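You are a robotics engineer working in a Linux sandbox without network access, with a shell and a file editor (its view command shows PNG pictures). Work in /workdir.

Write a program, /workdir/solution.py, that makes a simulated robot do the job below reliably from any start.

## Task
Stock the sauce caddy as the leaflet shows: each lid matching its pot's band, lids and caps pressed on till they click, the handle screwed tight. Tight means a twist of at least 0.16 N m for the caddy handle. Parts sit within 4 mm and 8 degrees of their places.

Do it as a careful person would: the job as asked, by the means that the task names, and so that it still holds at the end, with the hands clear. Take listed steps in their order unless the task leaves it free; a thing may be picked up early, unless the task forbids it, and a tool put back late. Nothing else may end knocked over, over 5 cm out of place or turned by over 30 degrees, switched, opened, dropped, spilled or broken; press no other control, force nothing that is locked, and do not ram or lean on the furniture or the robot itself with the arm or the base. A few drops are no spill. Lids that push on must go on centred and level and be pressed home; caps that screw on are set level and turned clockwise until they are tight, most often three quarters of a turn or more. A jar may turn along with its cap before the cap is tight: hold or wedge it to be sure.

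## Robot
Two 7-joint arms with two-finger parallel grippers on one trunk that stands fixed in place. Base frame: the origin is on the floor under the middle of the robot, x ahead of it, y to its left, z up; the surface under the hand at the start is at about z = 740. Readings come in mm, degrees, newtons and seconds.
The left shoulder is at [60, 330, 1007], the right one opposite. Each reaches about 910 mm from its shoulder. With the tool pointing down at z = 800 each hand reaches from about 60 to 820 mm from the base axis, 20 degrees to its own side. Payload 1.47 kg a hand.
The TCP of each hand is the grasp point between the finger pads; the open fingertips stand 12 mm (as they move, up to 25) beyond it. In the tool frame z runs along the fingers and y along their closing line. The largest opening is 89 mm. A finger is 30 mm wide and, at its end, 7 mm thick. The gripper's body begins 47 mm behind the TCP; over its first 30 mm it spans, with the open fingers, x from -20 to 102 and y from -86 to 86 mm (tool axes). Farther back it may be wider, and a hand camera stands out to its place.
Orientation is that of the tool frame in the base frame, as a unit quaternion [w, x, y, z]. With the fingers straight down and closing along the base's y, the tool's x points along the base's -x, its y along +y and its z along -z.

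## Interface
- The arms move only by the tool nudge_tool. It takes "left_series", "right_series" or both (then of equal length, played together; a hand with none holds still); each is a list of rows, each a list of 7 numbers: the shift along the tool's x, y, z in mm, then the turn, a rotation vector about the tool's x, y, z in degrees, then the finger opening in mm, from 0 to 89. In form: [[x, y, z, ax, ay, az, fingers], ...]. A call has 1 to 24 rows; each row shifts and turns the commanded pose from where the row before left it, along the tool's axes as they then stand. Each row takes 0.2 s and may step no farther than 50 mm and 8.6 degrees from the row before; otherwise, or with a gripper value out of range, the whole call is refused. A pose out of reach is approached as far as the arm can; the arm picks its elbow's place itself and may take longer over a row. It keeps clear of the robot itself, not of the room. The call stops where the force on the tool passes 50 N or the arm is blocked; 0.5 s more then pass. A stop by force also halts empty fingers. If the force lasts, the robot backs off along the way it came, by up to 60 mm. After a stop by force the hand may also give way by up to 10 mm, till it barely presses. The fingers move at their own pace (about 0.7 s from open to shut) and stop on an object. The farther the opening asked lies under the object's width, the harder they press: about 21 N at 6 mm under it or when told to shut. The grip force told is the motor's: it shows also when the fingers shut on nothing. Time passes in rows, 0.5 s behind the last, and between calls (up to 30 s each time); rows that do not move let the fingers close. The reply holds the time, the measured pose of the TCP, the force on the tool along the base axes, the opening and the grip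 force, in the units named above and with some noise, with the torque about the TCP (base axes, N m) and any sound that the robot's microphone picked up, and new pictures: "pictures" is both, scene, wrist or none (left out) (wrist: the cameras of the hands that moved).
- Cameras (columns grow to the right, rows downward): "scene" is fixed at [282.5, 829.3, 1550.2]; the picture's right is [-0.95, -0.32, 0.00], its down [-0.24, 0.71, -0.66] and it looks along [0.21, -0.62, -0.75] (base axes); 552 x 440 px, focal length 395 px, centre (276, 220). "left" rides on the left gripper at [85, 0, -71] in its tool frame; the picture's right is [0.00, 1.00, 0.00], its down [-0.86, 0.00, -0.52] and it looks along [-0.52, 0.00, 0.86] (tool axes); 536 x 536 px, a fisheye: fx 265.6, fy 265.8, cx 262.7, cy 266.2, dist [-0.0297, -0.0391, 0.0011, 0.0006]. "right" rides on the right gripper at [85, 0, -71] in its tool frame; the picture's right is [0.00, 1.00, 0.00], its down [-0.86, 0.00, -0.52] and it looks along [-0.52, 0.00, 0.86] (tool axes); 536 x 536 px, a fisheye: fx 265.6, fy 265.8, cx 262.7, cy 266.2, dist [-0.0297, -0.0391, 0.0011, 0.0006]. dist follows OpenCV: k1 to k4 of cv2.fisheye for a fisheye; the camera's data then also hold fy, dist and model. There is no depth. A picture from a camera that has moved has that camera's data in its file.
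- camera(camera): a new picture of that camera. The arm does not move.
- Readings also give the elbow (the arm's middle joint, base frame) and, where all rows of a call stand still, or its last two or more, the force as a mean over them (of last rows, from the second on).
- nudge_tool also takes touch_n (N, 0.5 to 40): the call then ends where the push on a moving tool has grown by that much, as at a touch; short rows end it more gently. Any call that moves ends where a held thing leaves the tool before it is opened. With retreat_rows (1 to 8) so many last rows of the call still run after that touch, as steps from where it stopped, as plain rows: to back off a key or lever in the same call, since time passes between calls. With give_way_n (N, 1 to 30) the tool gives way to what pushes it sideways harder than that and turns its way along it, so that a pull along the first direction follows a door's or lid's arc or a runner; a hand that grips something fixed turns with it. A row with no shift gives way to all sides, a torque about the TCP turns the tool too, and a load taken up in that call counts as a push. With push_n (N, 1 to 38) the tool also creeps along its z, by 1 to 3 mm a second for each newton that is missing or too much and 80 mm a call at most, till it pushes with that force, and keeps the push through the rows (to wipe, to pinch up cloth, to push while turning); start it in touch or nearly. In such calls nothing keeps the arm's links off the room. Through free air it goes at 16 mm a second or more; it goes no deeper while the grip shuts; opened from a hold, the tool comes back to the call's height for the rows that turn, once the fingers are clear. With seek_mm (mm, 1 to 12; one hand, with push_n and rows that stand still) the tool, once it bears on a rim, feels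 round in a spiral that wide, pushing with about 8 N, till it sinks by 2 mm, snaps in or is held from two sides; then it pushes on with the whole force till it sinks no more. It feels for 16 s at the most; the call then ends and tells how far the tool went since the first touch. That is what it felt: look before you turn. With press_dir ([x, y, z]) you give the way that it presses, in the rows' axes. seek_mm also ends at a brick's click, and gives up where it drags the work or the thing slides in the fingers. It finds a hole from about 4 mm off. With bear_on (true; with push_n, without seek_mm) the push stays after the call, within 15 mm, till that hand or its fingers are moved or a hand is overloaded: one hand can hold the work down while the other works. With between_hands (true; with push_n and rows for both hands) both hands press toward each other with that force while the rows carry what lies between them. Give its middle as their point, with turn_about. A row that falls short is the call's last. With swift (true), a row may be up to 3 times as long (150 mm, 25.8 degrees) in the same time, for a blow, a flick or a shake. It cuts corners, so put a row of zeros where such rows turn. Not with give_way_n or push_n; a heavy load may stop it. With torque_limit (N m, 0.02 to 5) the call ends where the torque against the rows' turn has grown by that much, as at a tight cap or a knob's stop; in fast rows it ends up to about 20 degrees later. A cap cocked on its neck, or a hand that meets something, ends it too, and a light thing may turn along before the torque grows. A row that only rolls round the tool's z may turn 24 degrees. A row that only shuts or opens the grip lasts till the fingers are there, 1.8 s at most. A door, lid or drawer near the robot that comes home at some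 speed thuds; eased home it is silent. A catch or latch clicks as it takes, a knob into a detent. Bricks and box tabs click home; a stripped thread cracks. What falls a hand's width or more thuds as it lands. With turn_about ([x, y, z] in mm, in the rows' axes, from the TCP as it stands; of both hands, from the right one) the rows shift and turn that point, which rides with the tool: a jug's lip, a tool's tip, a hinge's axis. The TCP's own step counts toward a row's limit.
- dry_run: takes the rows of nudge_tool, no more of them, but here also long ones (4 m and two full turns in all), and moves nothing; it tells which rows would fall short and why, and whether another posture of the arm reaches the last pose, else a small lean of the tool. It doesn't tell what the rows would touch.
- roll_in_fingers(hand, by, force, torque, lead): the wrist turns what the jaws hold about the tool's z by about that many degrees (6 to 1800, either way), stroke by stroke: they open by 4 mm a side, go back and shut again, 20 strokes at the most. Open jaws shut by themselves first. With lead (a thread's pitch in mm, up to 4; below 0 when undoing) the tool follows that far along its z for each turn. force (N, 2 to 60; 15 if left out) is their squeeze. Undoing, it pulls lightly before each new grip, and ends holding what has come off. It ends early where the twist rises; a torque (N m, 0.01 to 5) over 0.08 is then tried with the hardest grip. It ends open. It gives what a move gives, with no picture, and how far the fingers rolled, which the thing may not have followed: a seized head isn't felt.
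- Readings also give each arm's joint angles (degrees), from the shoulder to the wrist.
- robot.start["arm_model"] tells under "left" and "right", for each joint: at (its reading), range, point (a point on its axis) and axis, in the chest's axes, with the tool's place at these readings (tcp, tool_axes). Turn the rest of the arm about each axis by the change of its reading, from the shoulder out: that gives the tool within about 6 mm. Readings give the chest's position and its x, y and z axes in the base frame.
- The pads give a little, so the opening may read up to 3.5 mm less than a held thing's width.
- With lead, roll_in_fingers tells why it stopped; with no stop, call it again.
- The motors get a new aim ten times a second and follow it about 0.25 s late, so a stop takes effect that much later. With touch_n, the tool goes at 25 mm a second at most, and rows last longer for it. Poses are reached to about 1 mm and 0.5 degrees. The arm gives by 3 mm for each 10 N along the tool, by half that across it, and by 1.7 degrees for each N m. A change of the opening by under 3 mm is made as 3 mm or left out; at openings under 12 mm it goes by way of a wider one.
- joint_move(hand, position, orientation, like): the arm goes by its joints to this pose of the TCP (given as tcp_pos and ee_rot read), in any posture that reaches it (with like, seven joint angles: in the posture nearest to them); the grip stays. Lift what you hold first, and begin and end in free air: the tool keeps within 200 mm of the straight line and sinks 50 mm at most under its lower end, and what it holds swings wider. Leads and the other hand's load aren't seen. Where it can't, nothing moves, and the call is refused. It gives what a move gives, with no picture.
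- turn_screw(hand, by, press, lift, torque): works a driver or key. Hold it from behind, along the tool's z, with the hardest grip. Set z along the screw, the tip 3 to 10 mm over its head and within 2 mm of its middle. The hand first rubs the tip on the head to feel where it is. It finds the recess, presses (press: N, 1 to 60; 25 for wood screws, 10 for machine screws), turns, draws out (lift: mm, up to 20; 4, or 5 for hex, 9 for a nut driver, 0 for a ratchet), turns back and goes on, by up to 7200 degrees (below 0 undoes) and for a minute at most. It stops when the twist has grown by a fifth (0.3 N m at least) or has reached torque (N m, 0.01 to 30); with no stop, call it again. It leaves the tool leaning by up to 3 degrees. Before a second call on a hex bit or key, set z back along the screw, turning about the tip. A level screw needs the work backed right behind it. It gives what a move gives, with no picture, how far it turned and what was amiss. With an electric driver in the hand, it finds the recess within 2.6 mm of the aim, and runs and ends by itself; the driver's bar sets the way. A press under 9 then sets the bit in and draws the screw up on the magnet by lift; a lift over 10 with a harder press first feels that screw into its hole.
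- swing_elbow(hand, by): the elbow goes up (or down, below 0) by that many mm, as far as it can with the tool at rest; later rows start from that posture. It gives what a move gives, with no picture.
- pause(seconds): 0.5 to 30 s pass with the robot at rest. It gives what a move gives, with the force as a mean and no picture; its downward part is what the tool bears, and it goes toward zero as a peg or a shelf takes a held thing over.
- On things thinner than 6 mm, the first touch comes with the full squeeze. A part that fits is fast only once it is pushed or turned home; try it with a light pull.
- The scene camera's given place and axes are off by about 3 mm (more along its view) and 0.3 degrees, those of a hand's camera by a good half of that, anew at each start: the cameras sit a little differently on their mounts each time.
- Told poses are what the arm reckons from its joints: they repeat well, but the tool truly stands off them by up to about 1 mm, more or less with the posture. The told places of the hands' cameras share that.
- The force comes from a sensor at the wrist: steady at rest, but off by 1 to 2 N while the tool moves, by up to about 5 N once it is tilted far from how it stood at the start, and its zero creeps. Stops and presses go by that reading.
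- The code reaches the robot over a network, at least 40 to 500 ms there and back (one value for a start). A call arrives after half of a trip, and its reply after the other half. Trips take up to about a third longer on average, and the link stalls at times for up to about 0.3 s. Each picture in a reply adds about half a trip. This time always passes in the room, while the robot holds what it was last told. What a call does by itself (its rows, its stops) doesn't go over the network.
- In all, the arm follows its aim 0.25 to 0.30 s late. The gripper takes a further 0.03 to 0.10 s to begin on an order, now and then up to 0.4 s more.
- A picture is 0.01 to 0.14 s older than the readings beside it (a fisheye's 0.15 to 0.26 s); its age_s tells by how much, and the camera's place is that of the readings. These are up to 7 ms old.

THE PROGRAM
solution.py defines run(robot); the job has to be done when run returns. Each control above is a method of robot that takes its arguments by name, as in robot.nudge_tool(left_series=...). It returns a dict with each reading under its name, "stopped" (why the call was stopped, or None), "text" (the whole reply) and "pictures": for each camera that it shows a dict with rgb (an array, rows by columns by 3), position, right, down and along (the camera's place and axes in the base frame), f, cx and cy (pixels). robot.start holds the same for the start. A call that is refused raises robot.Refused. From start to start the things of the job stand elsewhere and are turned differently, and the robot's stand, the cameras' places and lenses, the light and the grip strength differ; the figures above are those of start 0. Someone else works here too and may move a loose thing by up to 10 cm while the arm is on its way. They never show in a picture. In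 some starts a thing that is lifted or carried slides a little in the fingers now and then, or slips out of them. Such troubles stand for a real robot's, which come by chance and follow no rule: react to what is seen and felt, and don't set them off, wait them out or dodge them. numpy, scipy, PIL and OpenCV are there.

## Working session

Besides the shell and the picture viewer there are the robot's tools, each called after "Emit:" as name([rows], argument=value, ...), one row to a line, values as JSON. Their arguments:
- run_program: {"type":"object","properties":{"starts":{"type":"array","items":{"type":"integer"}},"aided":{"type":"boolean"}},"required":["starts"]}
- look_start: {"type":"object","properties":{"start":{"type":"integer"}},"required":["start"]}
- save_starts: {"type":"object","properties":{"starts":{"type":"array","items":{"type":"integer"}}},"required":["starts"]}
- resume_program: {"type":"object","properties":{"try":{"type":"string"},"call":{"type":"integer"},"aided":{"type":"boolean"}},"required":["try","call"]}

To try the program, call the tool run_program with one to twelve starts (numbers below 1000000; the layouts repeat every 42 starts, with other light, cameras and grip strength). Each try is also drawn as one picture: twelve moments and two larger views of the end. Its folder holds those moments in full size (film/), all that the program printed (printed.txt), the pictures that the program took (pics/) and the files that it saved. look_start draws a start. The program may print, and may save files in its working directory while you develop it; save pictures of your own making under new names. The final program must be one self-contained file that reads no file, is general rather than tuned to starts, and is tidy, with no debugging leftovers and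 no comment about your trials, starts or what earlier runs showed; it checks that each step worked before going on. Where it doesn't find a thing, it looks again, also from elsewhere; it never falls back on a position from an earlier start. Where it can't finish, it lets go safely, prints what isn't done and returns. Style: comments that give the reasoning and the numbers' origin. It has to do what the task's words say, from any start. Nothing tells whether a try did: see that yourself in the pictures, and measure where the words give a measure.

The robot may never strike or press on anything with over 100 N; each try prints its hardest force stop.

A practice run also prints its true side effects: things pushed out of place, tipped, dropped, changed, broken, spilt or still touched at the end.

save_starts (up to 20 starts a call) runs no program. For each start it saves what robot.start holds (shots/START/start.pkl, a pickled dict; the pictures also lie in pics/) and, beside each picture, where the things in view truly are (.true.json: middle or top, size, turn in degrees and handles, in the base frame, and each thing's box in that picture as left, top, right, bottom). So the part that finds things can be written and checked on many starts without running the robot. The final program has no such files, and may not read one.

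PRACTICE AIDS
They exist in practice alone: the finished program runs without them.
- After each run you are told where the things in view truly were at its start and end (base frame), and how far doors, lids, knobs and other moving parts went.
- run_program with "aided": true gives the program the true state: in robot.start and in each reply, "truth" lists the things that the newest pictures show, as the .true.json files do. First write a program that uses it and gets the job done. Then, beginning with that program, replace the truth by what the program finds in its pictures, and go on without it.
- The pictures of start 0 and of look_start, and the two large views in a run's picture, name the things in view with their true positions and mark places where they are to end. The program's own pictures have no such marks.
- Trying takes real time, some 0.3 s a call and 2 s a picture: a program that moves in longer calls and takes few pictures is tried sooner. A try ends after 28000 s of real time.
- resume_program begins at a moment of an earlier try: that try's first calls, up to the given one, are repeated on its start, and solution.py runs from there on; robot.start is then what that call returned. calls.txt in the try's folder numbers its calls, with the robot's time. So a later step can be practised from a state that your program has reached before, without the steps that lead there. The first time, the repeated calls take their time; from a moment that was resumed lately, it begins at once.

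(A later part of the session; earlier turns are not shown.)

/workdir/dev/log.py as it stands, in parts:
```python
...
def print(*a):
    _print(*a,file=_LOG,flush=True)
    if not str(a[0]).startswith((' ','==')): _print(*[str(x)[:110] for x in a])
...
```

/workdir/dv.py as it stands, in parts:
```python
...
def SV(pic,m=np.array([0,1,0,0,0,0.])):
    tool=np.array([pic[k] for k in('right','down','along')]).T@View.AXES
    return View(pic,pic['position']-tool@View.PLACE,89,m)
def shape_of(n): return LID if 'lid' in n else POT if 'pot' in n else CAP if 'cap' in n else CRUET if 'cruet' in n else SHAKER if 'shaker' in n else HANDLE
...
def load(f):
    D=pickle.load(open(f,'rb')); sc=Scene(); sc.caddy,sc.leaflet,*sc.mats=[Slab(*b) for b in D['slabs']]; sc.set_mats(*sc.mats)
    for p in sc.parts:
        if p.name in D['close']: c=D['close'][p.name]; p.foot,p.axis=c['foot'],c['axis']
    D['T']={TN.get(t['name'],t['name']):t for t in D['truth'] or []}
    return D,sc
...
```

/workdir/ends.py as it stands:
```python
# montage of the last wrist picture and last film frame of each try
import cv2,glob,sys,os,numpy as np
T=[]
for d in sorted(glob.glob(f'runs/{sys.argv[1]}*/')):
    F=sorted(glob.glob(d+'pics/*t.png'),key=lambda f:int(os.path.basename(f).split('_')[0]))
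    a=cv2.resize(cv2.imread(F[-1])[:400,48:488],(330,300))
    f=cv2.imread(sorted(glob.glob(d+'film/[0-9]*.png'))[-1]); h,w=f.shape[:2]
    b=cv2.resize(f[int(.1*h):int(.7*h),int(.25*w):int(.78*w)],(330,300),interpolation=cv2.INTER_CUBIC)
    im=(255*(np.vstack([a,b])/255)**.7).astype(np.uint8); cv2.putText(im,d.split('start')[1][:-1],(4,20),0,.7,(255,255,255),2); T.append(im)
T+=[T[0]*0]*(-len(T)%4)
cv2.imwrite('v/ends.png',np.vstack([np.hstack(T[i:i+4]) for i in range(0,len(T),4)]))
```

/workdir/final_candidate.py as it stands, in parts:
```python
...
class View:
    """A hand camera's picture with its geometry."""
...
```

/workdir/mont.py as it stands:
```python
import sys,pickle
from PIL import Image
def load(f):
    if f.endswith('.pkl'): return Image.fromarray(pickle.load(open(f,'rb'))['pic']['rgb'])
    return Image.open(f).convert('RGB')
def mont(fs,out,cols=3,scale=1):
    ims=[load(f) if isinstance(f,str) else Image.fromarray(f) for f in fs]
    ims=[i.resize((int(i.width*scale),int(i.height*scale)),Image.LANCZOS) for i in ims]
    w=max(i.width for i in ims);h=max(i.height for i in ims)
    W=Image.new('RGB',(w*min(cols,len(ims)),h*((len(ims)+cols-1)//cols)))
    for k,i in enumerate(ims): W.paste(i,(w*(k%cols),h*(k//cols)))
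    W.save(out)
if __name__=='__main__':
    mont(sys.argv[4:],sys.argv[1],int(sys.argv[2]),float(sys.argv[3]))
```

Emit:
run_program(starts=[840001,840004,840007,840010,840013,840016,840019])

```text
start 840001: the program ran to its end; ended at 1492 s after 737 calls; force stops 0; side effects: none; picture: runs/043_start840001/film.png
truly, at the start (base frame, mm): sauce caddy middle [564.0, 58.0, 760.0], turned -177.0 degrees; carrot pot middle [389.0, 384.0, 773.0], turned -117.0 degrees; celery pot middle [513.0, 521.0, 773.0], turned 144.0 degrees; onion pot middle [399.0, -300.0, 773.0], turned -125.0 degrees; garlic pot middle [465.0, -148.0, 773.0], turned -95.0 degrees; tomato pot middle [441.0, 231.0, 764.0], turned -179.0 degrees; walnut pot middle [381.0, -221.0, 773.0], turned -95.0 degrees; oil cruet middle [665.0, 442.0, 797.0], turned 22.0 degrees; vinegar cruet middle [744.0, -207.0, 760.0], turned 87.0 degrees; small salt shaker middle [552.0, 437.0, 783.0], turned -93.0 degrees; small pepper shaker middle [540.0, -243.0, 783.0], turned 161.0 degrees; orange pot lid middle [470.0, 401.0, 756.0], turned -93.0 degrees; green pot lid middle [346.0, 299.0, 753.0], turned -114.0 degrees; white pot lid middle [458.0, -228.0, 756.0], turned -95.0 degrees; yellow pot lid middle [386.0, -116.0, 756.0], turned -146.0 degrees; red pot lid middle [377.0, 491.0, 756.0], turned -140.0 degrees
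truly, at the end (base frame, mm): sauce caddy middle [565.0, 58.0, 760.0], turned -177.0 degrees; carrot pot middle [672.0, 135.0, 771.0], turned -146.0 degrees; celery pot middle [599.0, 131.0, 771.0], turned 114.0 degrees; onion pot middle [525.0, 128.0, 771.0], turned -95.0 degrees; garlic pot middle [451.0, 124.0, 771.0], turned -80.0 degrees; tomato pot middle [676.0, 62.0, 771.0], turned 94.0 degrees; walnut pot middle [454.0, 50.0, 771.0], turned -51.0 degrees; oil cruet middle [680.0, -10.0, 795.0], turned -53.0 degrees; vinegar cruet middle [458.0, -23.0, 795.0], turned 172.0 degrees; small salt shaker middle [613.0, -14.0, 781.0], turned -123.0 degrees; small pepper shaker middle [523.0, -18.0, 781.0], turned -169.0 degrees; orange pot lid middle [672.0, 135.0, 792.0], turned -109.0 degrees; green pot lid middle [599.0, 131.0, 792.0], turned -162.0 degrees; white pot lid middle [525.0, 128.0, 792.0], turned -78.0 degrees; yellow pot lid middle [451.0, 124.0, 792.0], turned -130.0 degrees; red pot lid middle [676.0, 62.0, 792.0], turned 175.0 degrees
The caddy is stocked.

start 840004: the program ran to its end; ended at 1358 s after 752 calls; force stops 0; side effects: none; picture: runs/043_start840004/film.png
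truly, at the start (base frame, mm): sauce caddy middle [536.0, 72.0, 760.0], turned -92.0 degrees; carrot pot middle [435.0, 390.0, 773.0], turned -90.0 degrees; celery pot middle [486.0, 529.0, 769.0], turned 102.0 degrees; onion pot middle [476.0, -327.0, 773.0], turned 162.0 degrees; garlic pot middle [519.0, -165.0, 773.0], turned -93.0 degrees; tomato pot middle [594.0, 334.0, 773.0], turned 67.0 degrees; walnut pot middle [376.0, -316.0, 769.0], turned 36.0 degrees; oil cruet middle [734.0, 417.0, 787.0], turned -111.0 degrees; vinegar cruet middle [677.0, -187.0, 797.0], turned 102.0 degrees; small salt shaker middle [583.0, 506.0, 783.0], turned -133.0 degrees; small pepper shaker middle [604.0, -243.0, 783.0], turned 127.0 degrees; orange pot lid middle [513.0, 390.0, 756.0], turned -90.0 degrees; green pot lid middle [384.0, 298.0, 754.0], turned 101.0 degrees; white pot lid middle [514.0, -245.0, 756.0], turned -93.0 degrees; yellow pot lid middle [442.0, -171.0, 756.0], turned 93.0 degrees; red pot lid middle [406.0, 522.0, 752.0], turned -103.0 degrees
truly, at the end (base frame, mm): sauce caddy middle [537.0, 72.0, 760.0], turned -92.0 degrees; carrot pot middle [470.0, 186.0, 771.0], turned -104.0 degrees; celery pot middle [467.0, 111.0, 771.0], turned -33.0 degrees; onion pot middle [465.0, 38.0, 771.0], turned -138.0 degrees; garlic pot middle [464.0, -36.0, 771.0], turned -63.0 degrees; tomato pot middle [544.0, 182.0, 771.0], turned 67.0 degrees; walnut pot middle [537.0, -39.0, 771.0], turned -10.0 degrees; oil cruet middle [616.0, 181.0, 795.0], turned -96.0 degrees; vinegar cruet middle [609.0, -40.0, 795.0], turned 101.0 degrees; small salt shaker middle [614.0, 115.0, 781.0], turned -148.0 degrees; small pepper shaker middle [611.0, 26.0, 781.0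], turned 156.0 degrees; orange pot lid middle [470.0, 186.0, 792.0], turned -135.0 degrees; green pot lid middle [467.0, 111.0, 792.0], turned 146.0 degrees; white pot lid middle [465.0, 38.0, 792.0], turned -47.0 degrees; yellow pot lid middle [464.0, -36.0, 792.0], turned 93.0 degrees; red pot lid middle [544.0, 182.0, 792.0], turned 139.0 degrees
carrot lid: it was moved
The caddy is stocked.

start 840007: the program ran to its end; ended at 1631 s after 700 calls; force stops 0; side effects: none; picture: runs/043_start840007/film.png
truly, at the start (base frame, mm): sauce caddy middle [559.0, 148.0, 760.0], turned -164.0 degrees; carrot pot middle [380.0, 459.0, 773.0], turned 92.0 degrees; celery pot middle [460.0, 550.0, 773.0], turned 3.0 degrees; onion pot middle [331.0, -319.0, 768.0], turned 65.0 degrees; garlic pot middle [538.0, -151.0, 773.0], turned -26.0 degrees; tomato pot middle [463.0, 360.0, 773.0], turned -90.0 degrees; walnut pot middle [350.0, -183.0, 773.0], turned -29.0 degrees; oil cruet middle [589.0, 415.0, 797.0], turned 13.0 degrees; vinegar cruet middle [693.0, -162.0, 787.0], turned -147.0 degrees; small salt shaker middle [477.0, 430.0, 783.0], turned 108.0 degrees; small pepper shaker middle [405.0, -281.0, 783.0], turned 53.0 degrees; orange pot lid middle [544.0, 575.0, 754.0], turned -71.0 degrees; green pot lid middle [364.0, 356.0, 756.0], turned 80.0 degrees; white pot lid middle [463.0, -180.0, 756.0], turned -90.0 degrees; yellow pot lid middle [365.0, -88.0, 756.0], turned 80.0 degrees; red pot lid middle [362.0, 556.0, 755.0], turned -121.0 degrees
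truly, at the end (base frame, mm): sauce caddy middle [559.0, 148.0, 760.0], turned -164.0 degrees; carrot pot middle [646.0, 247.0, 771.0], turned 42.0 degrees; celery pot middle [575.0, 226.0, 771.0], turned -27.0 degrees; onion pot middle [505.0, 205.0, 771.0], turned -160.0 degrees; garlic pot middle [433.0, 184.0, 771.0], turned 19.0 degrees; tomato pot middle [668.0, 176.0, 771.0], turned -150.0 degrees; walnut pot middle [454.0, 114.0, 771.0], turned -14.0 degrees; oil cruet middle [688.0, 106.0, 795.0], turned -47.0 degrees; vinegar cruet middle [475.0, 45.0, 795.0], turned -87.0 degrees; small salt shaker middle [624.0, 88.0, 781.0], turned 78.0 degrees; small pepper shaker middle [537.0, 63.0, 781.0], turned 112.0 degrees; orange pot lid middle [646.0, 247.0, 792.0], turned -177.0 degrees; green pot lid middle [575.0, 226.0, 792.0], turned 65.0 degrees; white pot lid middle [505.0, 205.0, 792.0], turned -30.0 degrees; yellow pot lid middle [433.0, 184.0, 792.0], turned 109.0 degrees; red pot lid middle [668.0, 176.0, 792.0], turned 92.0 degrees
handle: stopped (right hand): the held thing left the tool; the commanded pose is now the measured one
The caddy is stocked.

start 840010: the program ran to its end; ended at 1558 s after 692 calls; force stops 0; side effects: none; picture: runs/043_start840010/film.png
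truly, at the start (base frame, mm): sauce caddy middle [429.0, 183.0, 760.0], turned 2.0 degrees; carrot pot middle [227.0, 496.0, 769.0], turned 89.0 degrees; celery pot middle [386.0, 610.0, 773.0], turned 162.0 degrees; onion pot middle [266.0, -273.0, 769.0], turned -177.0 degrees; garlic pot middle [365.0, -56.0, 773.0], turned -93.0 degrees; tomato pot middle [347.0, 408.0, 773.0], turned -164.0 degrees; walnut pot middle [249.0, -122.0, 773.0], turned -38.0 degrees; oil cruet middle [515.0, 545.0, 797.0], turned 145.0 degrees; vinegar cruet middle [614.0, -184.0, 787.0], turned -103.0 degrees; small salt shaker middle [437.0, 405.0, 783.0], turned -39.0 degrees; small pepper shaker middle [436.0, -242.0, 783.0], turned 98.0 degrees; orange pot lid middle [410.0, 506.0, 756.0], turned 3.0 degrees; green pot lid middle [262.0, 363.0, 753.0], turned -61.0 degrees; white pot lid middle [361.0, -136.0, 756.0], turned -93.0 degrees; yellow pot lid middle [273.0, -24.0, 756.0], turned -32.0 degrees; red pot lid middle [233.0, 600.0, 752.0], turned 58.0 degrees
truly, at the end (base frame, mm): sauce caddy middle [430.0, 183.0, 760.0], turned 2.0 degrees; carrot pot middle [323.0, 106.0, 771.0], turned 14.0 degrees; celery pot middle [396.0, 110.0, 771.0], turned 103.0 degrees; onion pot middle [470.0, 113.0, 771.0], turned -122.0 degrees; garlic pot middle [544.0, 116.0, 771.0], turned -63.0 degrees; tomato pot middle [320.0, 181.0, 771.0], turned 151.0 degrees; walnut pot middle [541.0, 190.0, 771.0], turned 8.0 degrees; oil cruet middle [317.0, 253.0, 795.0], turned 70.0 degrees; vinegar cruet middle [539.0, 262.0, 795.0], turned -103.0 degrees; small salt shaker middle [383.0, 256.0, 781.0], turned -53.0 degrees; small pepper shaker middle [473.0, 259.0, 781.0], turned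 143.0 degrees; orange pot lid middle [323.0, 106.0, 792.0], turned -102.0 degrees; green pot lid middle [396.0, 110.0, 792.0], turned -48.0 degrees; white pot lid middle [470.0, 113.0, 792.0], turned -96.0 degrees; yellow pot lid middle [544.0, 116.0, 792.0], turned -33.0 degrees; red pot lid middle [320.0, 181.0, 792.0], turned -138.0 degrees
onion pot: it was moved
The caddy is stocked.

start 840013: the program ran to its end; ended at 1488 s after 714 calls; force stops 0; side effects: none; picture: runs/043_start840013/film.png
truly, at the start (base frame, mm): sauce caddy middle [421.0, 82.0, 760.0], turned -86.0 degrees; carrot pot middle [240.0, 429.0, 773.0], turned -64.0 degrees; celery pot middle [339.0, 485.0, 773.0], turned -61.0 degrees; onion pot middle [268.0, -344.0, 773.0], turned 83.0 degrees; garlic pot middle [427.0, -334.0, 773.0], turned 126.0 degrees; tomato pot middle [257.0, 506.0, 773.0], turned -4.0 degrees; walnut pot middle [265.0, -233.0, 773.0], turned -89.0 degrees; oil cruet middle [497.0, 292.0, 797.0], turned -10.0 degrees; vinegar cruet middle [614.0, -341.0, 787.0], turned 111.0 degrees; small salt shaker middle [360.0, 322.0, 783.0], turned -80.0 degrees; small pepper shaker middle [339.0, -118.0, 783.0], turned 152.0 degrees; orange pot lid middle [353.0, 389.0, 756.0], turned -87.0 degrees; green pot lid middle [253.0, 306.0, 756.0], turned 95.0 degrees; white pot lid middle [337.0, -200.0, 756.0], turned -166.0 degrees; yellow pot lid middle [257.0, -123.0, 756.0], turned 95.0 degrees; red pot lid middle [437.0, 509.0, 756.0], turned -77.0 degrees
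truly, at the end (base frame, mm): sauce caddy middle [421.0, 82.0, 760.0], turned -86.0 degrees; carrot pot middle [344.0, 188.0, 771.0], turned -154.0 degrees; celery pot middle [349.0, 114.0, 771.0], turned -106.0 degrees; onion pot middle [354.0, 41.0, 771.0], turned 173.0 degrees; garlic pot middle [358.0, -33.0, 771.0], turned 155.0 degrees; tomato pot middle [418.0, 192.0, 771.0], turned -64.0 degrees; walnut pot middle [432.0, -29.0, 771.0], turned 25.0 degrees; oil cruet middle [490.0, 197.0, 795.0], turned -24.0 degrees; vinegar cruet middle [504.0, -24.0, 795.0], turned 159.0 degrees; small salt shaker middle [494.0, 131.0, 781.0], turned -94.0 degrees; small pepper shaker middle [499.0, 42.0, 781.0], turned -178.0 degrees; orange pot lid middle [344.0, 188.0, 792.0], turned -177.0 degrees; green pot lid middle [349.0, 114.0, 792.0], turned 19.0 degrees; white pot lid middle [354.0, 41.0, 792.0], turned -167.0 degrees; yellow pot lid middle [358.0, -33.0, 792.0], turned 79.0 degrees; red pot lid middle [418.0, 192.0, 792.0], turned -137.0 degrees
walnut pot: stopped in row 4 (left hand): the held thing left the tool; the commanded pose is now the measured one
The caddy is stocked.

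start 840016: the program ran to its end; ended at 1560 s after 708 calls; force stops 0; side effects: none; picture: runs/043_start840016/film.png
truly, at the start (base frame, mm): sauce caddy middle [578.0, 180.0, 760.0], turned -90.0 degrees; carrot pot middle [435.0, 490.0, 773.0], turned -90.0 degrees; celery pot middle [531.0, 602.0, 773.0], turned -69.0 degrees; onion pot middle [438.0, -248.0, 773.0], turned -145.0 degrees; garlic pot middle [543.0, -22.0, 773.0], turned 86.0 degrees; tomato pot middle [507.0, 395.0, 773.0], turned -106.0 degrees; walnut pot middle [398.0, -121.0, 773.0], turned 17.0 degrees; oil cruet middle [643.0, 433.0, 797.0], turned 60.0 degrees; vinegar cruet middle [650.0, -23.0, 797.0], turned -158.0 degrees; small salt shaker middle [573.0, 439.0, 783.0], turned 106.0 degrees; small pepper shaker middle [506.0, -250.0, 783.0], turned 63.0 degrees; orange pot lid middle [513.0, 490.0, 756.0], turned -90.0 degrees; green pot lid middle [389.0, 372.0, 752.0], turned -104.0 degrees; white pot lid middle [513.0, -130.0, 756.0], turned -90.0 degrees; yellow pot lid middle [428.0, -19.0, 756.0], turned 11.0 degrees; red pot lid middle [395.0, 598.0, 753.0], turned -136.0 degrees
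truly, at the end (base frame, mm): sauce caddy middle [579.0, 180.0, 760.0], turned -90.0 degrees; carrot pot middle [508.0, 291.0, 771.0], turned -135.0 degrees; celery pot middle [509.0, 218.0, 771.0], turned -128.0 degrees; onion pot middle [508.0, 143.0, 771.0], turned -100.0 degrees; garlic pot middle [509.0, 71.0, 771.0], turned 101.0 degrees; tomato pot middle [583.0, 291.0, 771.0], turned -107.0 degrees; walnut pot middle [582.0, 69.0, 771.0], turned 46.0 degrees; oil cruet middle [654.0, 291.0, 795.0], turned 30.0 degrees; vinegar cruet middle [654.0, 69.0, 795.0], turned -172.0 degrees; small salt shaker middle [654.0, 225.0, 781.0], turned 76.0 degrees; small pepper shaker middle [653.0, 136.0, 781.0], turned 94.0 degrees; orange pot lid middle [508.0, 291.0, 792.0], turned -90.0 degrees; green pot lid middle [509.0, 218.0, 792.0], turned -135.0 degrees; white pot lid middle [508.0, 143.0, 792.0], turned -75.0 degrees; yellow pot lid middle [509.0, 71.0, 792.0], turned 41.0 degrees; red pot lid middle [583.0, 291.0, 792.0], turned 74.0 degrees
The caddy is stocked.

start 840019: the program ran to its end; ended at 1535 s after 681 calls; force stops 0; side effects: none; picture: runs/043_start840019/film.png
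truly, at the start (base frame, mm): sauce caddy middle [555.0, 126.0, 760.0], turned 95.0 degrees; carrot pot middle [367.0, 440.0, 773.0], turned 141.0 degrees; celery pot middle [501.0, 563.0, 773.0], turned -140.0 degrees; onion pot middle [345.0, -301.0, 773.0], turned -129.0 degrees; garlic pot middle [463.0, -100.0, 773.0], turned -90.0 degrees; tomato pot middle [463.0, 360.0, 773.0], turned -90.0 degrees; walnut pot middle [327.0, -193.0, 769.0], turned 20.0 degrees; oil cruet middle [640.0, 425.0, 797.0], turned -145.0 degrees; vinegar cruet middle [636.0, -202.0, 797.0], turned -4.0 degrees; small salt shaker middle [552.0, 459.0, 783.0], turned 135.0 degrees; small pepper shaker middle [546.0, -97.0, 783.0], turned 105.0 degrees; orange pot lid middle [463.0, 440.0, 756.0], turned -90.0 degrees; green pot lid middle [363.0, 338.0, 756.0], turned -129.0 degrees; white pot lid middle [422.0, -181.0, 756.0], turned -170.0 degrees; yellow pot lid middle [385.0, -100.0, 756.0], turned -90.0 degrees; red pot lid middle [365.0, 543.0, 756.0], turned -2.0 degrees
truly, at the end (base frame, mm): sauce caddy middle [555.0, 126.0, 760.0], turned 95.0 degrees; carrot pot middle [635.0, 21.0, 771.0], turned 111.0 degrees; celery pot middle [630.0, 95.0, 771.0], turned 175.0 degrees; onion pot middle [624.0, 169.0, 771.0], turned -85.0 degrees; garlic pot middle [617.0, 243.0, 771.0], turned -90.0 degrees; tomato pot middle [562.0, 15.0, 771.0], turned -105.0 degrees; walnut pot middle [544.0, 236.0, 771.0], turned 4.0 degrees; oil cruet middle [491.0, 9.0, 795.0], turned -175.0 degrees; vinegar cruet middle [472.0, 231.0, 795.0], turned 71.0 degrees; small salt shaker middle [485.0, 75.0, 781.0], turned 105.0 degrees; small pepper shaker middle [477.0, 165.0, 781.0],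 turned 121.0 degrees; orange pot lid middle [635.0, 21.0, 792.0], turned -150.0 degrees; green pot lid middle [630.0, 95.0, 792.0], turned -143.0 degrees; white pot lid middle [624.0, 169.0, 792.0], turned -124.0 degrees; yellow pot lid middle [617.0, 243.0, 792.0], turned -46.0 degrees; red pot lid middle [562.0, 15.0, 792.0], turned -47.0 degrees
The caddy is stocked.
```

```bash
cd /workdir; python3 ends.py 043 && python3 -c "
import cv2; im=cv2.imread('v/ends.png'); print(im.shape)"; md5sum solution.py
```

```text
(1200, 1320, 3)
d47d908b946e43d91f296b1f2a7a60ff  solution.py
```

View /workdir/v/ends.png

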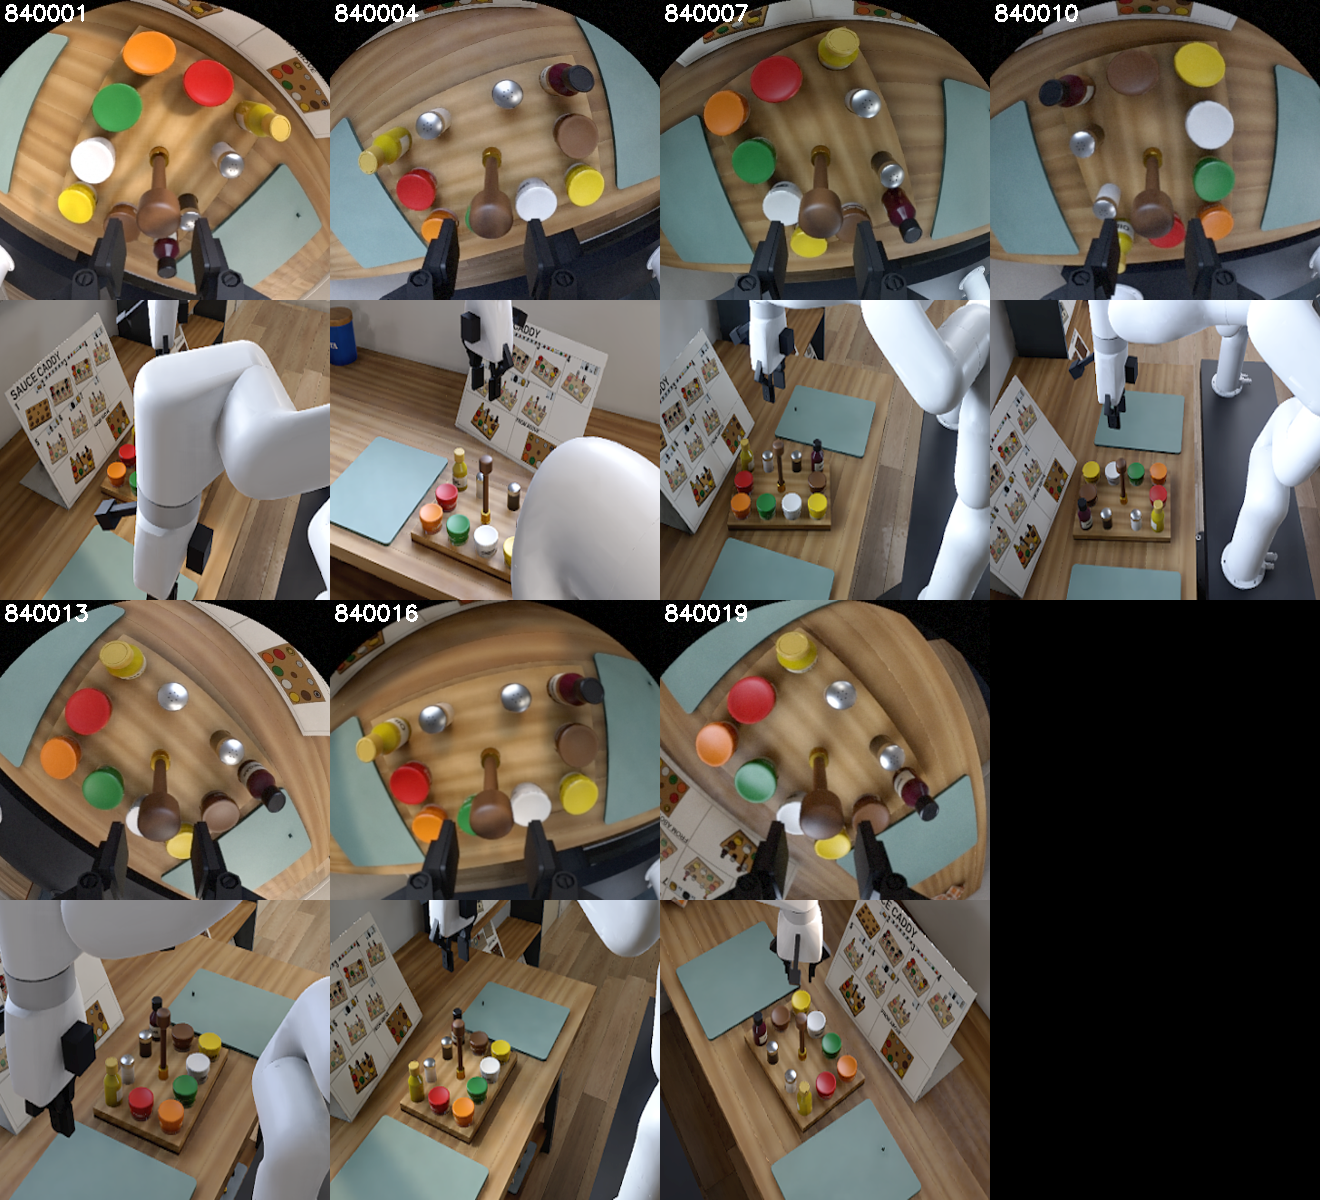

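Emit:
run_program(starts=[840022,840025,840028,840031,840034,840037,840040])

```text
start 840022: the program ran to its end; ended at 1763 s after 842 calls; force stops 0; side effects: none; picture: runs/044_start840022/film.png
truly, at the start (base frame, mm): sauce caddy middle [646.0, 25.0, 760.0], turned -89.0 degrees; carrot pot middle [496.0, 346.0, 773.0], turned -92.0 degrees; celery pot middle [609.0, 451.0, 773.0], turned -157.0 degrees; onion pot middle [451.0, -378.0, 773.0], turned 126.0 degrees; garlic pot middle [554.0, -209.0, 773.0], turned -89.0 degrees; tomato pot middle [571.0, 263.0, 773.0], turned -92.0 degrees; walnut pot middle [477.0, -290.0, 773.0], turned -89.0 degrees; oil cruet middle [852.0, 492.0, 760.0], turned -67.0 degrees; vinegar cruet middle [720.0, -169.0, 797.0], turned 110.0 degrees; small salt shaker middle [650.0, 349.0, 783.0], turned 34.0 degrees; small pepper shaker middle [636.0, -328.0, 783.0], turned -89.0 degrees; orange pot lid middle [575.0, 329.0, 756.0], turned -1.0 degrees; green pot lid middle [493.0, 266.0, 756.0], turned -92.0 degrees; white pot lid middle [640.0, -246.0, 756.0], turned 35.0 degrees; yellow pot lid middle [468.0, -194.0, 756.0], turned -11.0 degrees; red pot lid middle [519.0, 429.0, 756.0], turned -5.0 degrees
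truly, at the end (base frame, mm): sauce caddy middle [646.0, 25.0, 760.0], turned -89.0 degrees; carrot pot middle [573.0, 134.0, 771.0], turned -92.0 degrees; celery pot middle [575.0, 60.0, 771.0], turned 143.0 degrees; onion pot middle [576.0, -14.0, 771.0], turned -146.0 degrees; garlic pot middle [578.0, -87.0, 771.0], turned -75.0 degrees; tomato pot middle [647.0, 135.0, 771.0], turned -107.0 degrees; walnut pot middle [652.0, -86.0, 771.0], turned -59.0 degrees; oil cruet middle [719.0, 137.0, 795.0], turned -93.0 degrees; vinegar cruet middle [724.0, -84.0, 795.0], turned 110.0 degrees; small salt shaker middle [720.0, 72.0, 781.0], turned 34.0 degrees; small pepper shaker middle [723.0, -18.0, 781.0], turned -59.0 degrees; orange pot lid middle [573.0, 134.0, 792.0], turned -1.0 degrees; green pot lid middle [575.0, 60.0, 792.0], turned -137.0 degrees; white pot lid middle [576.0, -14.0, 792.0], turned 126.0 degrees; yellow pot lid middle [578.0, -87.0, 792.0], turned 34.0 degrees; red pot lid middle [647.0, 135.0, 792.0], turned -20.0 degrees
onion pot: it was moved
The caddy is stocked.

start 840025: the program ran to its end; ended at 1487 s after 762 calls; force stops 0; side effects: none; picture: runs/044_start840025/film.png
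truly, at the start (base frame, mm): sauce caddy middle [488.0, 104.0, 760.0], turned -15.0 degrees; carrot pot middle [436.0, 323.0, 773.0], turned -109.0 degrees; celery pot middle [463.0, 520.0, 773.0], turned -90.0 degrees; onion pot middle [330.0, -318.0, 768.0], turned 37.0 degrees; garlic pot middle [549.0, -303.0, 773.0], turned 20.0 degrees; tomato pot middle [532.0, 349.0, 773.0], turned -81.0 degrees; walnut pot middle [329.0, -185.0, 769.0], turned -64.0 degrees; oil cruet middle [645.0, 362.0, 797.0], turned 92.0 degrees; vinegar cruet middle [731.0, -202.0, 760.0], turned -89.0 degrees; small salt shaker middle [347.0, 440.0, 783.0], turned 132.0 degrees; small pepper shaker middle [543.0, -220.0, 783.0], turned -90.0 degrees; orange pot lid middle [463.0, 440.0, 756.0], turned -90.0 degrees; green pot lid middle [348.0, 318.0, 752.0], turned 6.0 degrees; white pot lid middle [463.0, -180.0, 756.0], turned -90.0 degrees; yellow pot lid middle [385.0, -100.0, 756.0], turned -90.0 degrees; red pot lid middle [349.0, 530.0, 756.0], turned -29.0 degrees
truly, at the end (base frame, mm): sauce caddy middle [488.0, 104.0, 760.0], turned -15.0 degrees; carrot pot middle [363.0, 65.0, 771.0], turned -138.0 degrees; celery pot middle [435.0, 46.0, 771.0], turned 41.0 degrees; onion pot middle [506.0, 26.0, 771.0], turned 51.0 degrees; garlic pot middle [577.0, 7.0, 771.0], turned 19.0 degrees; tomato pot middle [381.0, 136.0, 771.0], turned -112.0 degrees; walnut pot middle [596.0, 78.0, 771.0], turned 42.0 degrees; oil cruet middle [401.0, 205.0, 795.0], turned 47.0 degrees; vinegar cruet middle [615.0, 148.0, 795.0], turned 141.0 degrees; small salt shaker middle [464.0, 188.0, 781.0], turned 119.0 degrees; small pepper shaker middle [551.0, 165.0, 781.0], turned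 -75.0 degrees; orange pot lid middle [363.0, 65.0, 792.0], turned -135.0 degrees; green pot lid middle [435.0, 46.0, 792.0], turned -8.0 degrees; white pot lid middle [506.0, 26.0, 792.0], turned -60.0 degrees; yellow pot lid middle [577.0, 7.0, 792.0], turned -45.0 degrees; red pot lid middle [381.0, 136.0, 792.0], turned -74.0 degrees
celery pot: stopped in row 4 (left hand): the held thing left the tool; the commanded pose is now the measured one
celery pot: stopped in row 4 (left hand): the held thing left the tool; the commanded pose is now the measured one
The caddy is stocked.

start 840028: the program ran to its end; ended at 1471 s after 773 calls; force stops 0; side effects: none; picture: runs/044_start840028/film.png
truly, at the start (base frame, mm): sauce caddy middle [388.0, -16.0, 760.0], turned -4.0 degrees; carrot pot middle [280.0, 293.0, 773.0], turned -92.0 degrees; celery pot middle [379.0, 387.0, 773.0], turned -108.0 degrees; onion pot middle [268.0, -444.0, 773.0], turned -14.0 degrees; garlic pot middle [474.0, -187.0, 768.0], turned -128.0 degrees; tomato pot middle [351.0, 153.0, 770.0], turned 105.0 degrees; walnut pot middle [271.0, -361.0, 773.0], turned -45.0 degrees; oil cruet middle [550.0, 320.0, 797.0], turned -88.0 degrees; vinegar cruet middle [489.0, -533.0, 760.0], turned 178.0 degrees; small salt shaker middle [447.0, 406.0, 783.0], turned -44.0 degrees; small pepper shaker middle [396.0, -247.0, 783.0], turned 166.0 degrees; orange pot lid middle [437.0, 270.0, 756.0], turned 160.0 degrees; green pot lid middle [252.0, 181.0, 755.0], turned -159.0 degrees; white pot lid middle [363.0, -330.0, 756.0], turned -90.0 degrees; yellow pot lid middle [285.0, -224.0, 756.0], turned -156.0 degrees; red pot lid middle [275.0, 422.0,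 755.0], turned -126.0 degrees
truly, at the end (base frame, mm): sauce caddy middle [389.0, -16.0, 760.0], turned -4.0 degrees; carrot pot middle [274.0, -78.0, 771.0], turned -63.0 degrees; celery pot middle [347.0, -83.0, 771.0], turned -164.0 degrees; onion pot middle [421.0, -89.0, 771.0], turned 43.0 degrees; garlic pot middle [495.0, -94.0, 771.0], turned -82.0 degrees; tomato pot middle [278.0, -4.0, 771.0], turned 133.0 degrees; walnut pot middle [500.0, -20.0, 771.0], turned 30.0 degrees; oil cruet middle [284.0, 67.0, 795.0], turned -118.0 degrees; vinegar cruet middle [505.0, 52.0, 795.0], turned 73.0 degrees; small salt shaker middle [349.0, 62.0, 781.0], turned -90.0 degrees; small pepper shaker middle [440.0, 56.0, 781.0], turned -149.0 degrees; orange pot lid middle [274.0, -78.0, 792.0], turned 100.0 degrees; green pot lid middle [347.0, -83.0, 792.0], turned -98.0 degrees; white pot lid middle [421.0, -89.0, 792.0], turned -76.0 degrees; yellow pot lid middle [495.0, -94.0, 792.0], turned -142.0 degrees; red pot lid middle [278.0, -4.0, 792.0], turned 88.0 degrees
The caddy is stocked.

start 840031: the program ran to its end; ended at 1525 s after 697 calls; force stops 0; side effects: none; picture: runs/044_start840031/film.png
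truly, at the start (base frame, mm): sauce caddy middle [491.0, 90.0, 760.0], turned -88.0 degrees; carrot pot middle [335.0, 390.0, 773.0], turned -90.0 degrees; celery pot middle [443.0, 560.0, 764.0], turned 1.0 degrees; onion pot middle [278.0, -308.0, 769.0], turned -114.0 degrees; garlic pot middle [417.0, -150.0, 773.0], turned -91.0 degrees; tomato pot middle [413.0, 310.0, 773.0], turned -90.0 degrees; walnut pot middle [338.0, -229.0, 773.0], turned -91.0 degrees; oil cruet middle [546.0, 291.0, 797.0], turned 119.0 degrees; vinegar cruet middle [523.0, -353.0, 797.0], turned -16.0 degrees; small salt shaker middle [502.0, 447.0, 783.0], turned -147.0 degrees; small pepper shaker middle [488.0, -264.0, 783.0], turned 22.0 degrees; orange pot lid middle [413.0, 390.0, 756.0], turned -90.0 degrees; green pot lid middle [317.0, 275.0, 756.0], turned 27.0 degrees; white pot lid middle [416.0, -230.0, 756.0], turned -91.0 degrees; yellow pot lid middle [298.0, -138.0, 756.0], turned -79.0 degrees; red pot lid middle [338.0, 513.0, 756.0], turned -117.0 degrees
truly, at the end (base frame, mm): sauce caddy middle [492.0, 90.0, 760.0], turned -88.0 degrees; carrot pot middle [418.0, 199.0, 771.0], turned -136.0 degrees; celery pot middle [420.0, 126.0, 771.0], turned 33.0 degrees; onion pot middle [423.0, 51.0, 771.0], turned -161.0 degrees; garlic pot middle [425.0, -23.0, 771.0], turned -105.0 degrees; tomato pot middle [492.0, 201.0, 771.0], turned -75.0 degrees; walnut pot middle [499.0, -21.0, 771.0], turned -76.0 degrees; oil cruet middle [564.0, 203.0, 795.0], turned 104.0 degrees; vinegar cruet middle [570.0, -19.0, 795.0], turned -2.0 degrees; small salt shaker middle [566.0, 137.0, 781.0], turned -162.0 degrees; small pepper shaker middle [569.0, 47.0, 781.0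], turned 52.0 degrees; orange pot lid middle [418.0, 199.0, 792.0], turned -105.0 degrees; green pot lid middle [420.0, 126.0, 792.0], turned 11.0 degrees; white pot lid middle [423.0, 51.0, 792.0], turned -46.0 degrees; yellow pot lid middle [425.0, -23.0, 792.0], turned -49.0 degrees; red pot lid middle [492.0, 201.0, 792.0], turned -147.0 degrees
The caddy is stocked.

start 840034: the program ran to its end; ended at 1705 s after 747 calls; force stops 0; side effects: none; picture: runs/044_start840034/film.png
truly, at the start (base frame, mm): sauce caddy middle [428.0, 27.0, 760.0], turned -95.0 degrees; carrot pot middle [285.0, 340.0, 773.0], turned -90.0 degrees; celery pot middle [396.0, 458.0, 773.0], turned -13.0 degrees; onion pot middle [271.0, -374.0, 773.0], turned 127.0 degrees; garlic pot middle [355.0, -211.0, 773.0], turned -85.0 degrees; tomato pot middle [348.0, 252.0, 773.0], turned 120.0 degrees; walnut pot middle [248.0, -281.0, 773.0], turned -99.0 degrees; oil cruet middle [604.0, 447.0, 787.0], turned -149.0 degrees; vinegar cruet middle [536.0, -221.0, 797.0], turned 16.0 degrees; small salt shaker middle [443.0, 380.0, 783.0], turned -90.0 degrees; small pepper shaker middle [441.0, -255.0, 783.0], turned -170.0 degrees; orange pot lid middle [363.0, 340.0, 756.0], turned -90.0 degrees; green pot lid middle [243.0, 239.0, 755.0], turned -154.0 degrees; white pot lid middle [362.0, -291.0, 756.0], turned -85.0 degrees; yellow pot lid middle [239.0, -183.0, 753.0], turned 62.0 degrees; red pot lid middle [265.0, 466.0, 754.0], turned -103.0 degrees
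truly, at the end (base frame, mm): sauce caddy middle [429.0, 28.0, 760.0], turned -95.0 degrees; carrot pot middle [369.0, 145.0, 771.0], turned -164.0 degrees; celery pot middle [362.0, 72.0, 771.0], turned -58.0 degrees; onion pot middle [355.0, -2.0, 771.0], turned -157.0 degrees; garlic pot middle [349.0, -76.0, 771.0], turned -55.0 degrees; tomato pot middle [442.0, 139.0, 771.0], turned 106.0 degrees; walnut pot middle [423.0, -83.0, 771.0], turned 4.0 degrees; oil cruet middle [514.0, 132.0, 795.0], turned 152.0 degrees; vinegar cruet middle [495.0, -89.0, 795.0], turned 40.0 degrees; small salt shaker middle [508.0, 66.0, 781.0], turned 93.0 degrees; small pepper shaker middle [500.0, -23.0, 781.0], turned -124.0 degrees; orange pot lid middle [369.0, 145.0, 792.0], turned -105.0 degrees; green pot lid middle [362.0, 72.0, 792.0], turned -110.0 degrees; white pot lid middle [355.0, -2.0, 792.0], turned -55.0 degrees; yellow pot lid middle [349.0, -76.0, 792.0], turned 78.0 degrees; red pot lid middle [442.0, 139.0, 792.0], turned 117.0 degrees
carrot pot: it was moved
walnut pot: stopped in row 4 (left hand): the held thing left the tool; the commanded pose is now the measured one
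salt shaker: stopped in row 4 (left hand): the held thing left the tool; the commanded pose is now the measured one
handle: stopped (right hand): the held thing left the tool; the commanded pose is now the measured one
The caddy is stocked.

start 840037: the program ran to its end; ended at 1624 s after 817 calls; force stops 0; side effects: none; picture: runs/044_start840037/film.png
truly, at the start (base frame, mm): sauce caddy middle [344.0, 135.0, 760.0], turned -89.0 degrees; carrot pot middle [285.0, 440.0, 773.0], turned -90.0 degrees; celery pot middle [333.0, 582.0, 769.0], turned 6.0 degrees; onion pot middle [248.0, -292.0, 773.0], turned 11.0 degrees; garlic pot middle [265.0, -74.0, 773.0], turned 3.0 degrees; tomato pot middle [341.0, 364.0, 773.0], turned -61.0 degrees; walnut pot middle [272.0, -146.0, 773.0], turned -64.0 degrees; oil cruet middle [610.0, 388.0, 787.0], turned 130.0 degrees; vinegar cruet middle [592.0, -380.0, 760.0], turned -159.0 degrees; small salt shaker middle [418.0, 561.0, 783.0], turned 148.0 degrees; small pepper shaker middle [384.0, -105.0, 783.0], turned 180.0 degrees; orange pot lid middle [363.0, 440.0, 756.0], turned -90.0 degrees; green pot lid middle [436.0, 491.0, 756.0], turned 91.0 degrees; white pot lid middle [363.0, -180.0, 756.0], turned -90.0 degrees; yellow pot lid middle [439.0, -280.0, 756.0], turned 95.0 degrees; red pot lid middle [244.0, 538.0, 756.0], turned 152.0 degrees
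truly, at the end (base frame, mm): sauce caddy middle [344.0, 135.0, 760.0], turned -89.0 degrees; carrot pot middle [271.0, 245.0, 771.0], turned -135.0 degrees; celery pot middle [273.0, 170.0, 771.0], turned -24.0 degrees; onion pot middle [275.0, 96.0, 771.0], turned -52.0 degrees; garlic pot middle [274.0, 22.0, 771.0], turned 17.0 degrees; tomato pot middle [345.0, 246.0, 771.0], turned -91.0 degrees; walnut pot middle [350.0, 25.0, 771.0], turned -49.0 degrees; oil cruet middle [417.0, 247.0, 795.0], turned 116.0 degrees; vinegar cruet middle [422.0, 26.0, 795.0], turned -16.0 degrees; small salt shaker middle [418.0, 182.0, 781.0], turned 118.0 degrees; small pepper shaker middle [420.0, 92.0, 781.0], turned -149.0 degrees; orange pot lid middle [271.0, 245.0, 792.0], turned -116.0 degrees; green pot lid middle [273.0, 170.0, 792.0], turned 61.0 degrees; white pot lid middle [275.0, 96.0, 792.0], turned -75.0 degrees; yellow pot lid middle [274.0, 22.0, 792.0], turned 144.0 degrees; red pot lid middle [345.0, 246.0, 792.0], turned 107.0 degrees
vinegar cruet: stopped in row 5 (right hand): the held thing left the tool; the commanded pose is now the measured one
handle: it did not get tight
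The caddy is stocked.

start 840040: the program ran to its end; ended at 1475 s after 728 calls; force stops 0; side effects: none; picture: runs/044_start840040/film.png
truly, at the start (base frame, mm): sauce caddy middle [552.0, 186.0, 760.0], turned -90.0 degrees; carrot pot middle [385.0, 490.0, 773.0], turned -90.0 degrees; celery pot middle [483.0, 602.0, 773.0], turned -174.0 degrees; onion pot middle [391.0, -221.0, 773.0], turned -105.0 degrees; garlic pot middle [463.0, -50.0, 773.0], turned -90.0 degrees; tomato pot middle [494.0, 408.0, 773.0], turned -162.0 degrees; walnut pot middle [385.0, -130.0, 773.0], turned -90.0 degrees; oil cruet middle [719.0, 521.0, 787.0], turned -134.0 degrees; vinegar cruet middle [643.0, -331.0, 760.0], turned 2.0 degrees; small salt shaker middle [538.0, 479.0, 783.0], turned 53.0 degrees; small pepper shaker middle [461.0, -215.0, 783.0], turned 44.0 degrees; orange pot lid middle [463.0, 490.0, 756.0], turned -90.0 degrees; green pot lid middle [362.0, 362.0, 753.0], turned 78.0 degrees; white pot lid middle [521.0, -133.0, 756.0], turned 163.0 degrees; yellow pot lid middle [385.0, -50.0, 756.0], turned -90.0 degrees; red pot lid middle [385.0, 570.0, 756.0], turned -90.0 degrees
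truly, at the end (base frame, mm): sauce caddy middle [552.0, 186.0, 760.0], turned -90.0 degrees; carrot pot middle [482.0, 298.0, 771.0], turned -90.0 degrees; celery pot middle [482.0, 223.0, 771.0], turned 125.0 degrees; onion pot middle [481.0, 150.0, 771.0], turned -90.0 degrees; garlic pot middle [481.0, 76.0, 771.0], turned -90.0 degrees; tomato pot middle [556.0, 298.0, 771.0], turned -162.0 degrees; walnut pot middle [555.0, 75.0, 771.0], turned -75.0 degrees; oil cruet middle [628.0, 297.0, 795.0], turned -135.0 degrees; vinegar cruet middle [627.0, 74.0, 795.0], turned 115.0 degrees; small salt shaker middle [627.0, 231.0, 781.0], turned 33.0 degrees; small pepper shaker middle [627.0, 141.0, 781.0], turned 104.0 degrees; orange pot lid middle [482.0, 298.0, 792.0], turned -120.0 degrees; green pot lid middle [482.0, 223.0, 792.0], turned -176.0 degrees; white pot lid middle [481.0, 150.0, 792.0], turned 163.0 degrees; yellow pot lid middle [481.0, 76.0, 792.0], turned -75.0 degrees; red pot lid middle [556.0, 298.0, 792.0], turned -105.0 degrees
onion pot: it was moved
The caddy is stocked.
```

```bash
cd /workdir; python3 ends.py 044; for s in 840037 840040 840028; do echo -n "$s: "; tail -32 runs/044_start$s/calls.txt | awk '{printf "%s:%s%s ",$1,$2,substr($4,1,4)}'; echo; done; python3 - <<'E'
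import glob,os,cv2,numpy as np,json
from dv import *
F=sorted(glob.glob('runs/044_start840037/pics/*t.png'),key=lambda f:int(os.path.basename(f).split('_')[0]))[-10:]
T=[]
for f in F:
    p=json.load(open(f[:-3]+'json')); tool=np.array([p[k] for k in('right','down','along')]).T@View.AXES; tcp=np.array(p['position'])-tool@View.PLACE
    im=cv2.resize((255*(cv2.imread(f)[40:440,68:468]/255)**.7).astype(np.uint8),(264,264)); cv2.putText(im,os.path.basename(f)[:-4]+f' z{tcp[2]:.0f}',(3,16),0,.5,(255,255,255),1); T.append(im)
a=cv2.imread('v/ends.png'); cv2.imwrite('v/ends.png',np.vstack([a,np.hstack(T[:5]),np.hstack(T[5:])]))
E
```

```text
840037: 786:1542.2nudg 787:1543.4nudg 788:1544.3nudg 789:1545.2nudg 790:1546.8join 791:1548.3nudg 792:1549.4nudg 793:1555.1join 794:1556.2nudg 795:1562.2join 796:1563.2nudg 797:1569.0join 798:1570.2nudg 799:1572.7join 800:1573.7nudg 801:1579.9join 802:1581.0nudg 803:1584.3join 804:1585.3nudg 805:1588.7join 806:1589.7nudg 807:1595.5join 808:1599.0join 809:1601.2nudg 810:1603.8nudg 811:1605.7nudg 812:1617.2roll 813:1618.5nudg 814:1619.8nudg 815:1620.9nudg 816:1622.0nudg 817:1623.4nudg 
840040: 697:1335.4nudg 698:1336.5nudg 699:1337.7nudg 700:1340.2nudg 701:1341.5nudg 702:1342.8nudg 703:1344.4join 704:1346.9join 705:1348.4nudg 706:1349.5nudg 707:1352.9join 708:1354.0nudg 709:1357.4join 710:1358.5nudg 711:1363.7join 712:1365.2nudg 713:1367.9nudg 714:1369.7nudg 715:1371.2nudg 716:1373.6join 717:1375.5nudg 718:1377.1nudg 719:1378.2nudg 720:1379.3nudg 721:1382.9nudg 722:1447.5roll 723:1468.0roll 724:1469.5nudg 725:1470.8nudg 726:1471.9nudg 727:1473.6nudg 728:1474.5nudg 
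840028: 742:1335.9join 743:1337.1nudg 744:1338.1nudg 745:1339.1nudg 746:1341.5nudg 747:1342.9nudg 748:1344.1nudg 749:1347.2join 750:1348.6nudg 751:1349.6nudg 752:1352.8join 753:1353.8nudg 754:1357.0join 755:1358.0nudg 756:1362.4join 757:1364.0nudg 758:1366.6nudg 759:1368.4nudg 760:1369.8nudg 761:1372.3join 762:1374.1nudg 763:1375.5nudg 764:1376.6nudg 765:1377.6nudg 766:1381.0nudg 767:1444.8roll 768:1465.0roll 769:1466.4nudg 770:1467.6nudg 771:1468.7nudg 772:1470.3nudg 773:1471.1nudg 
```

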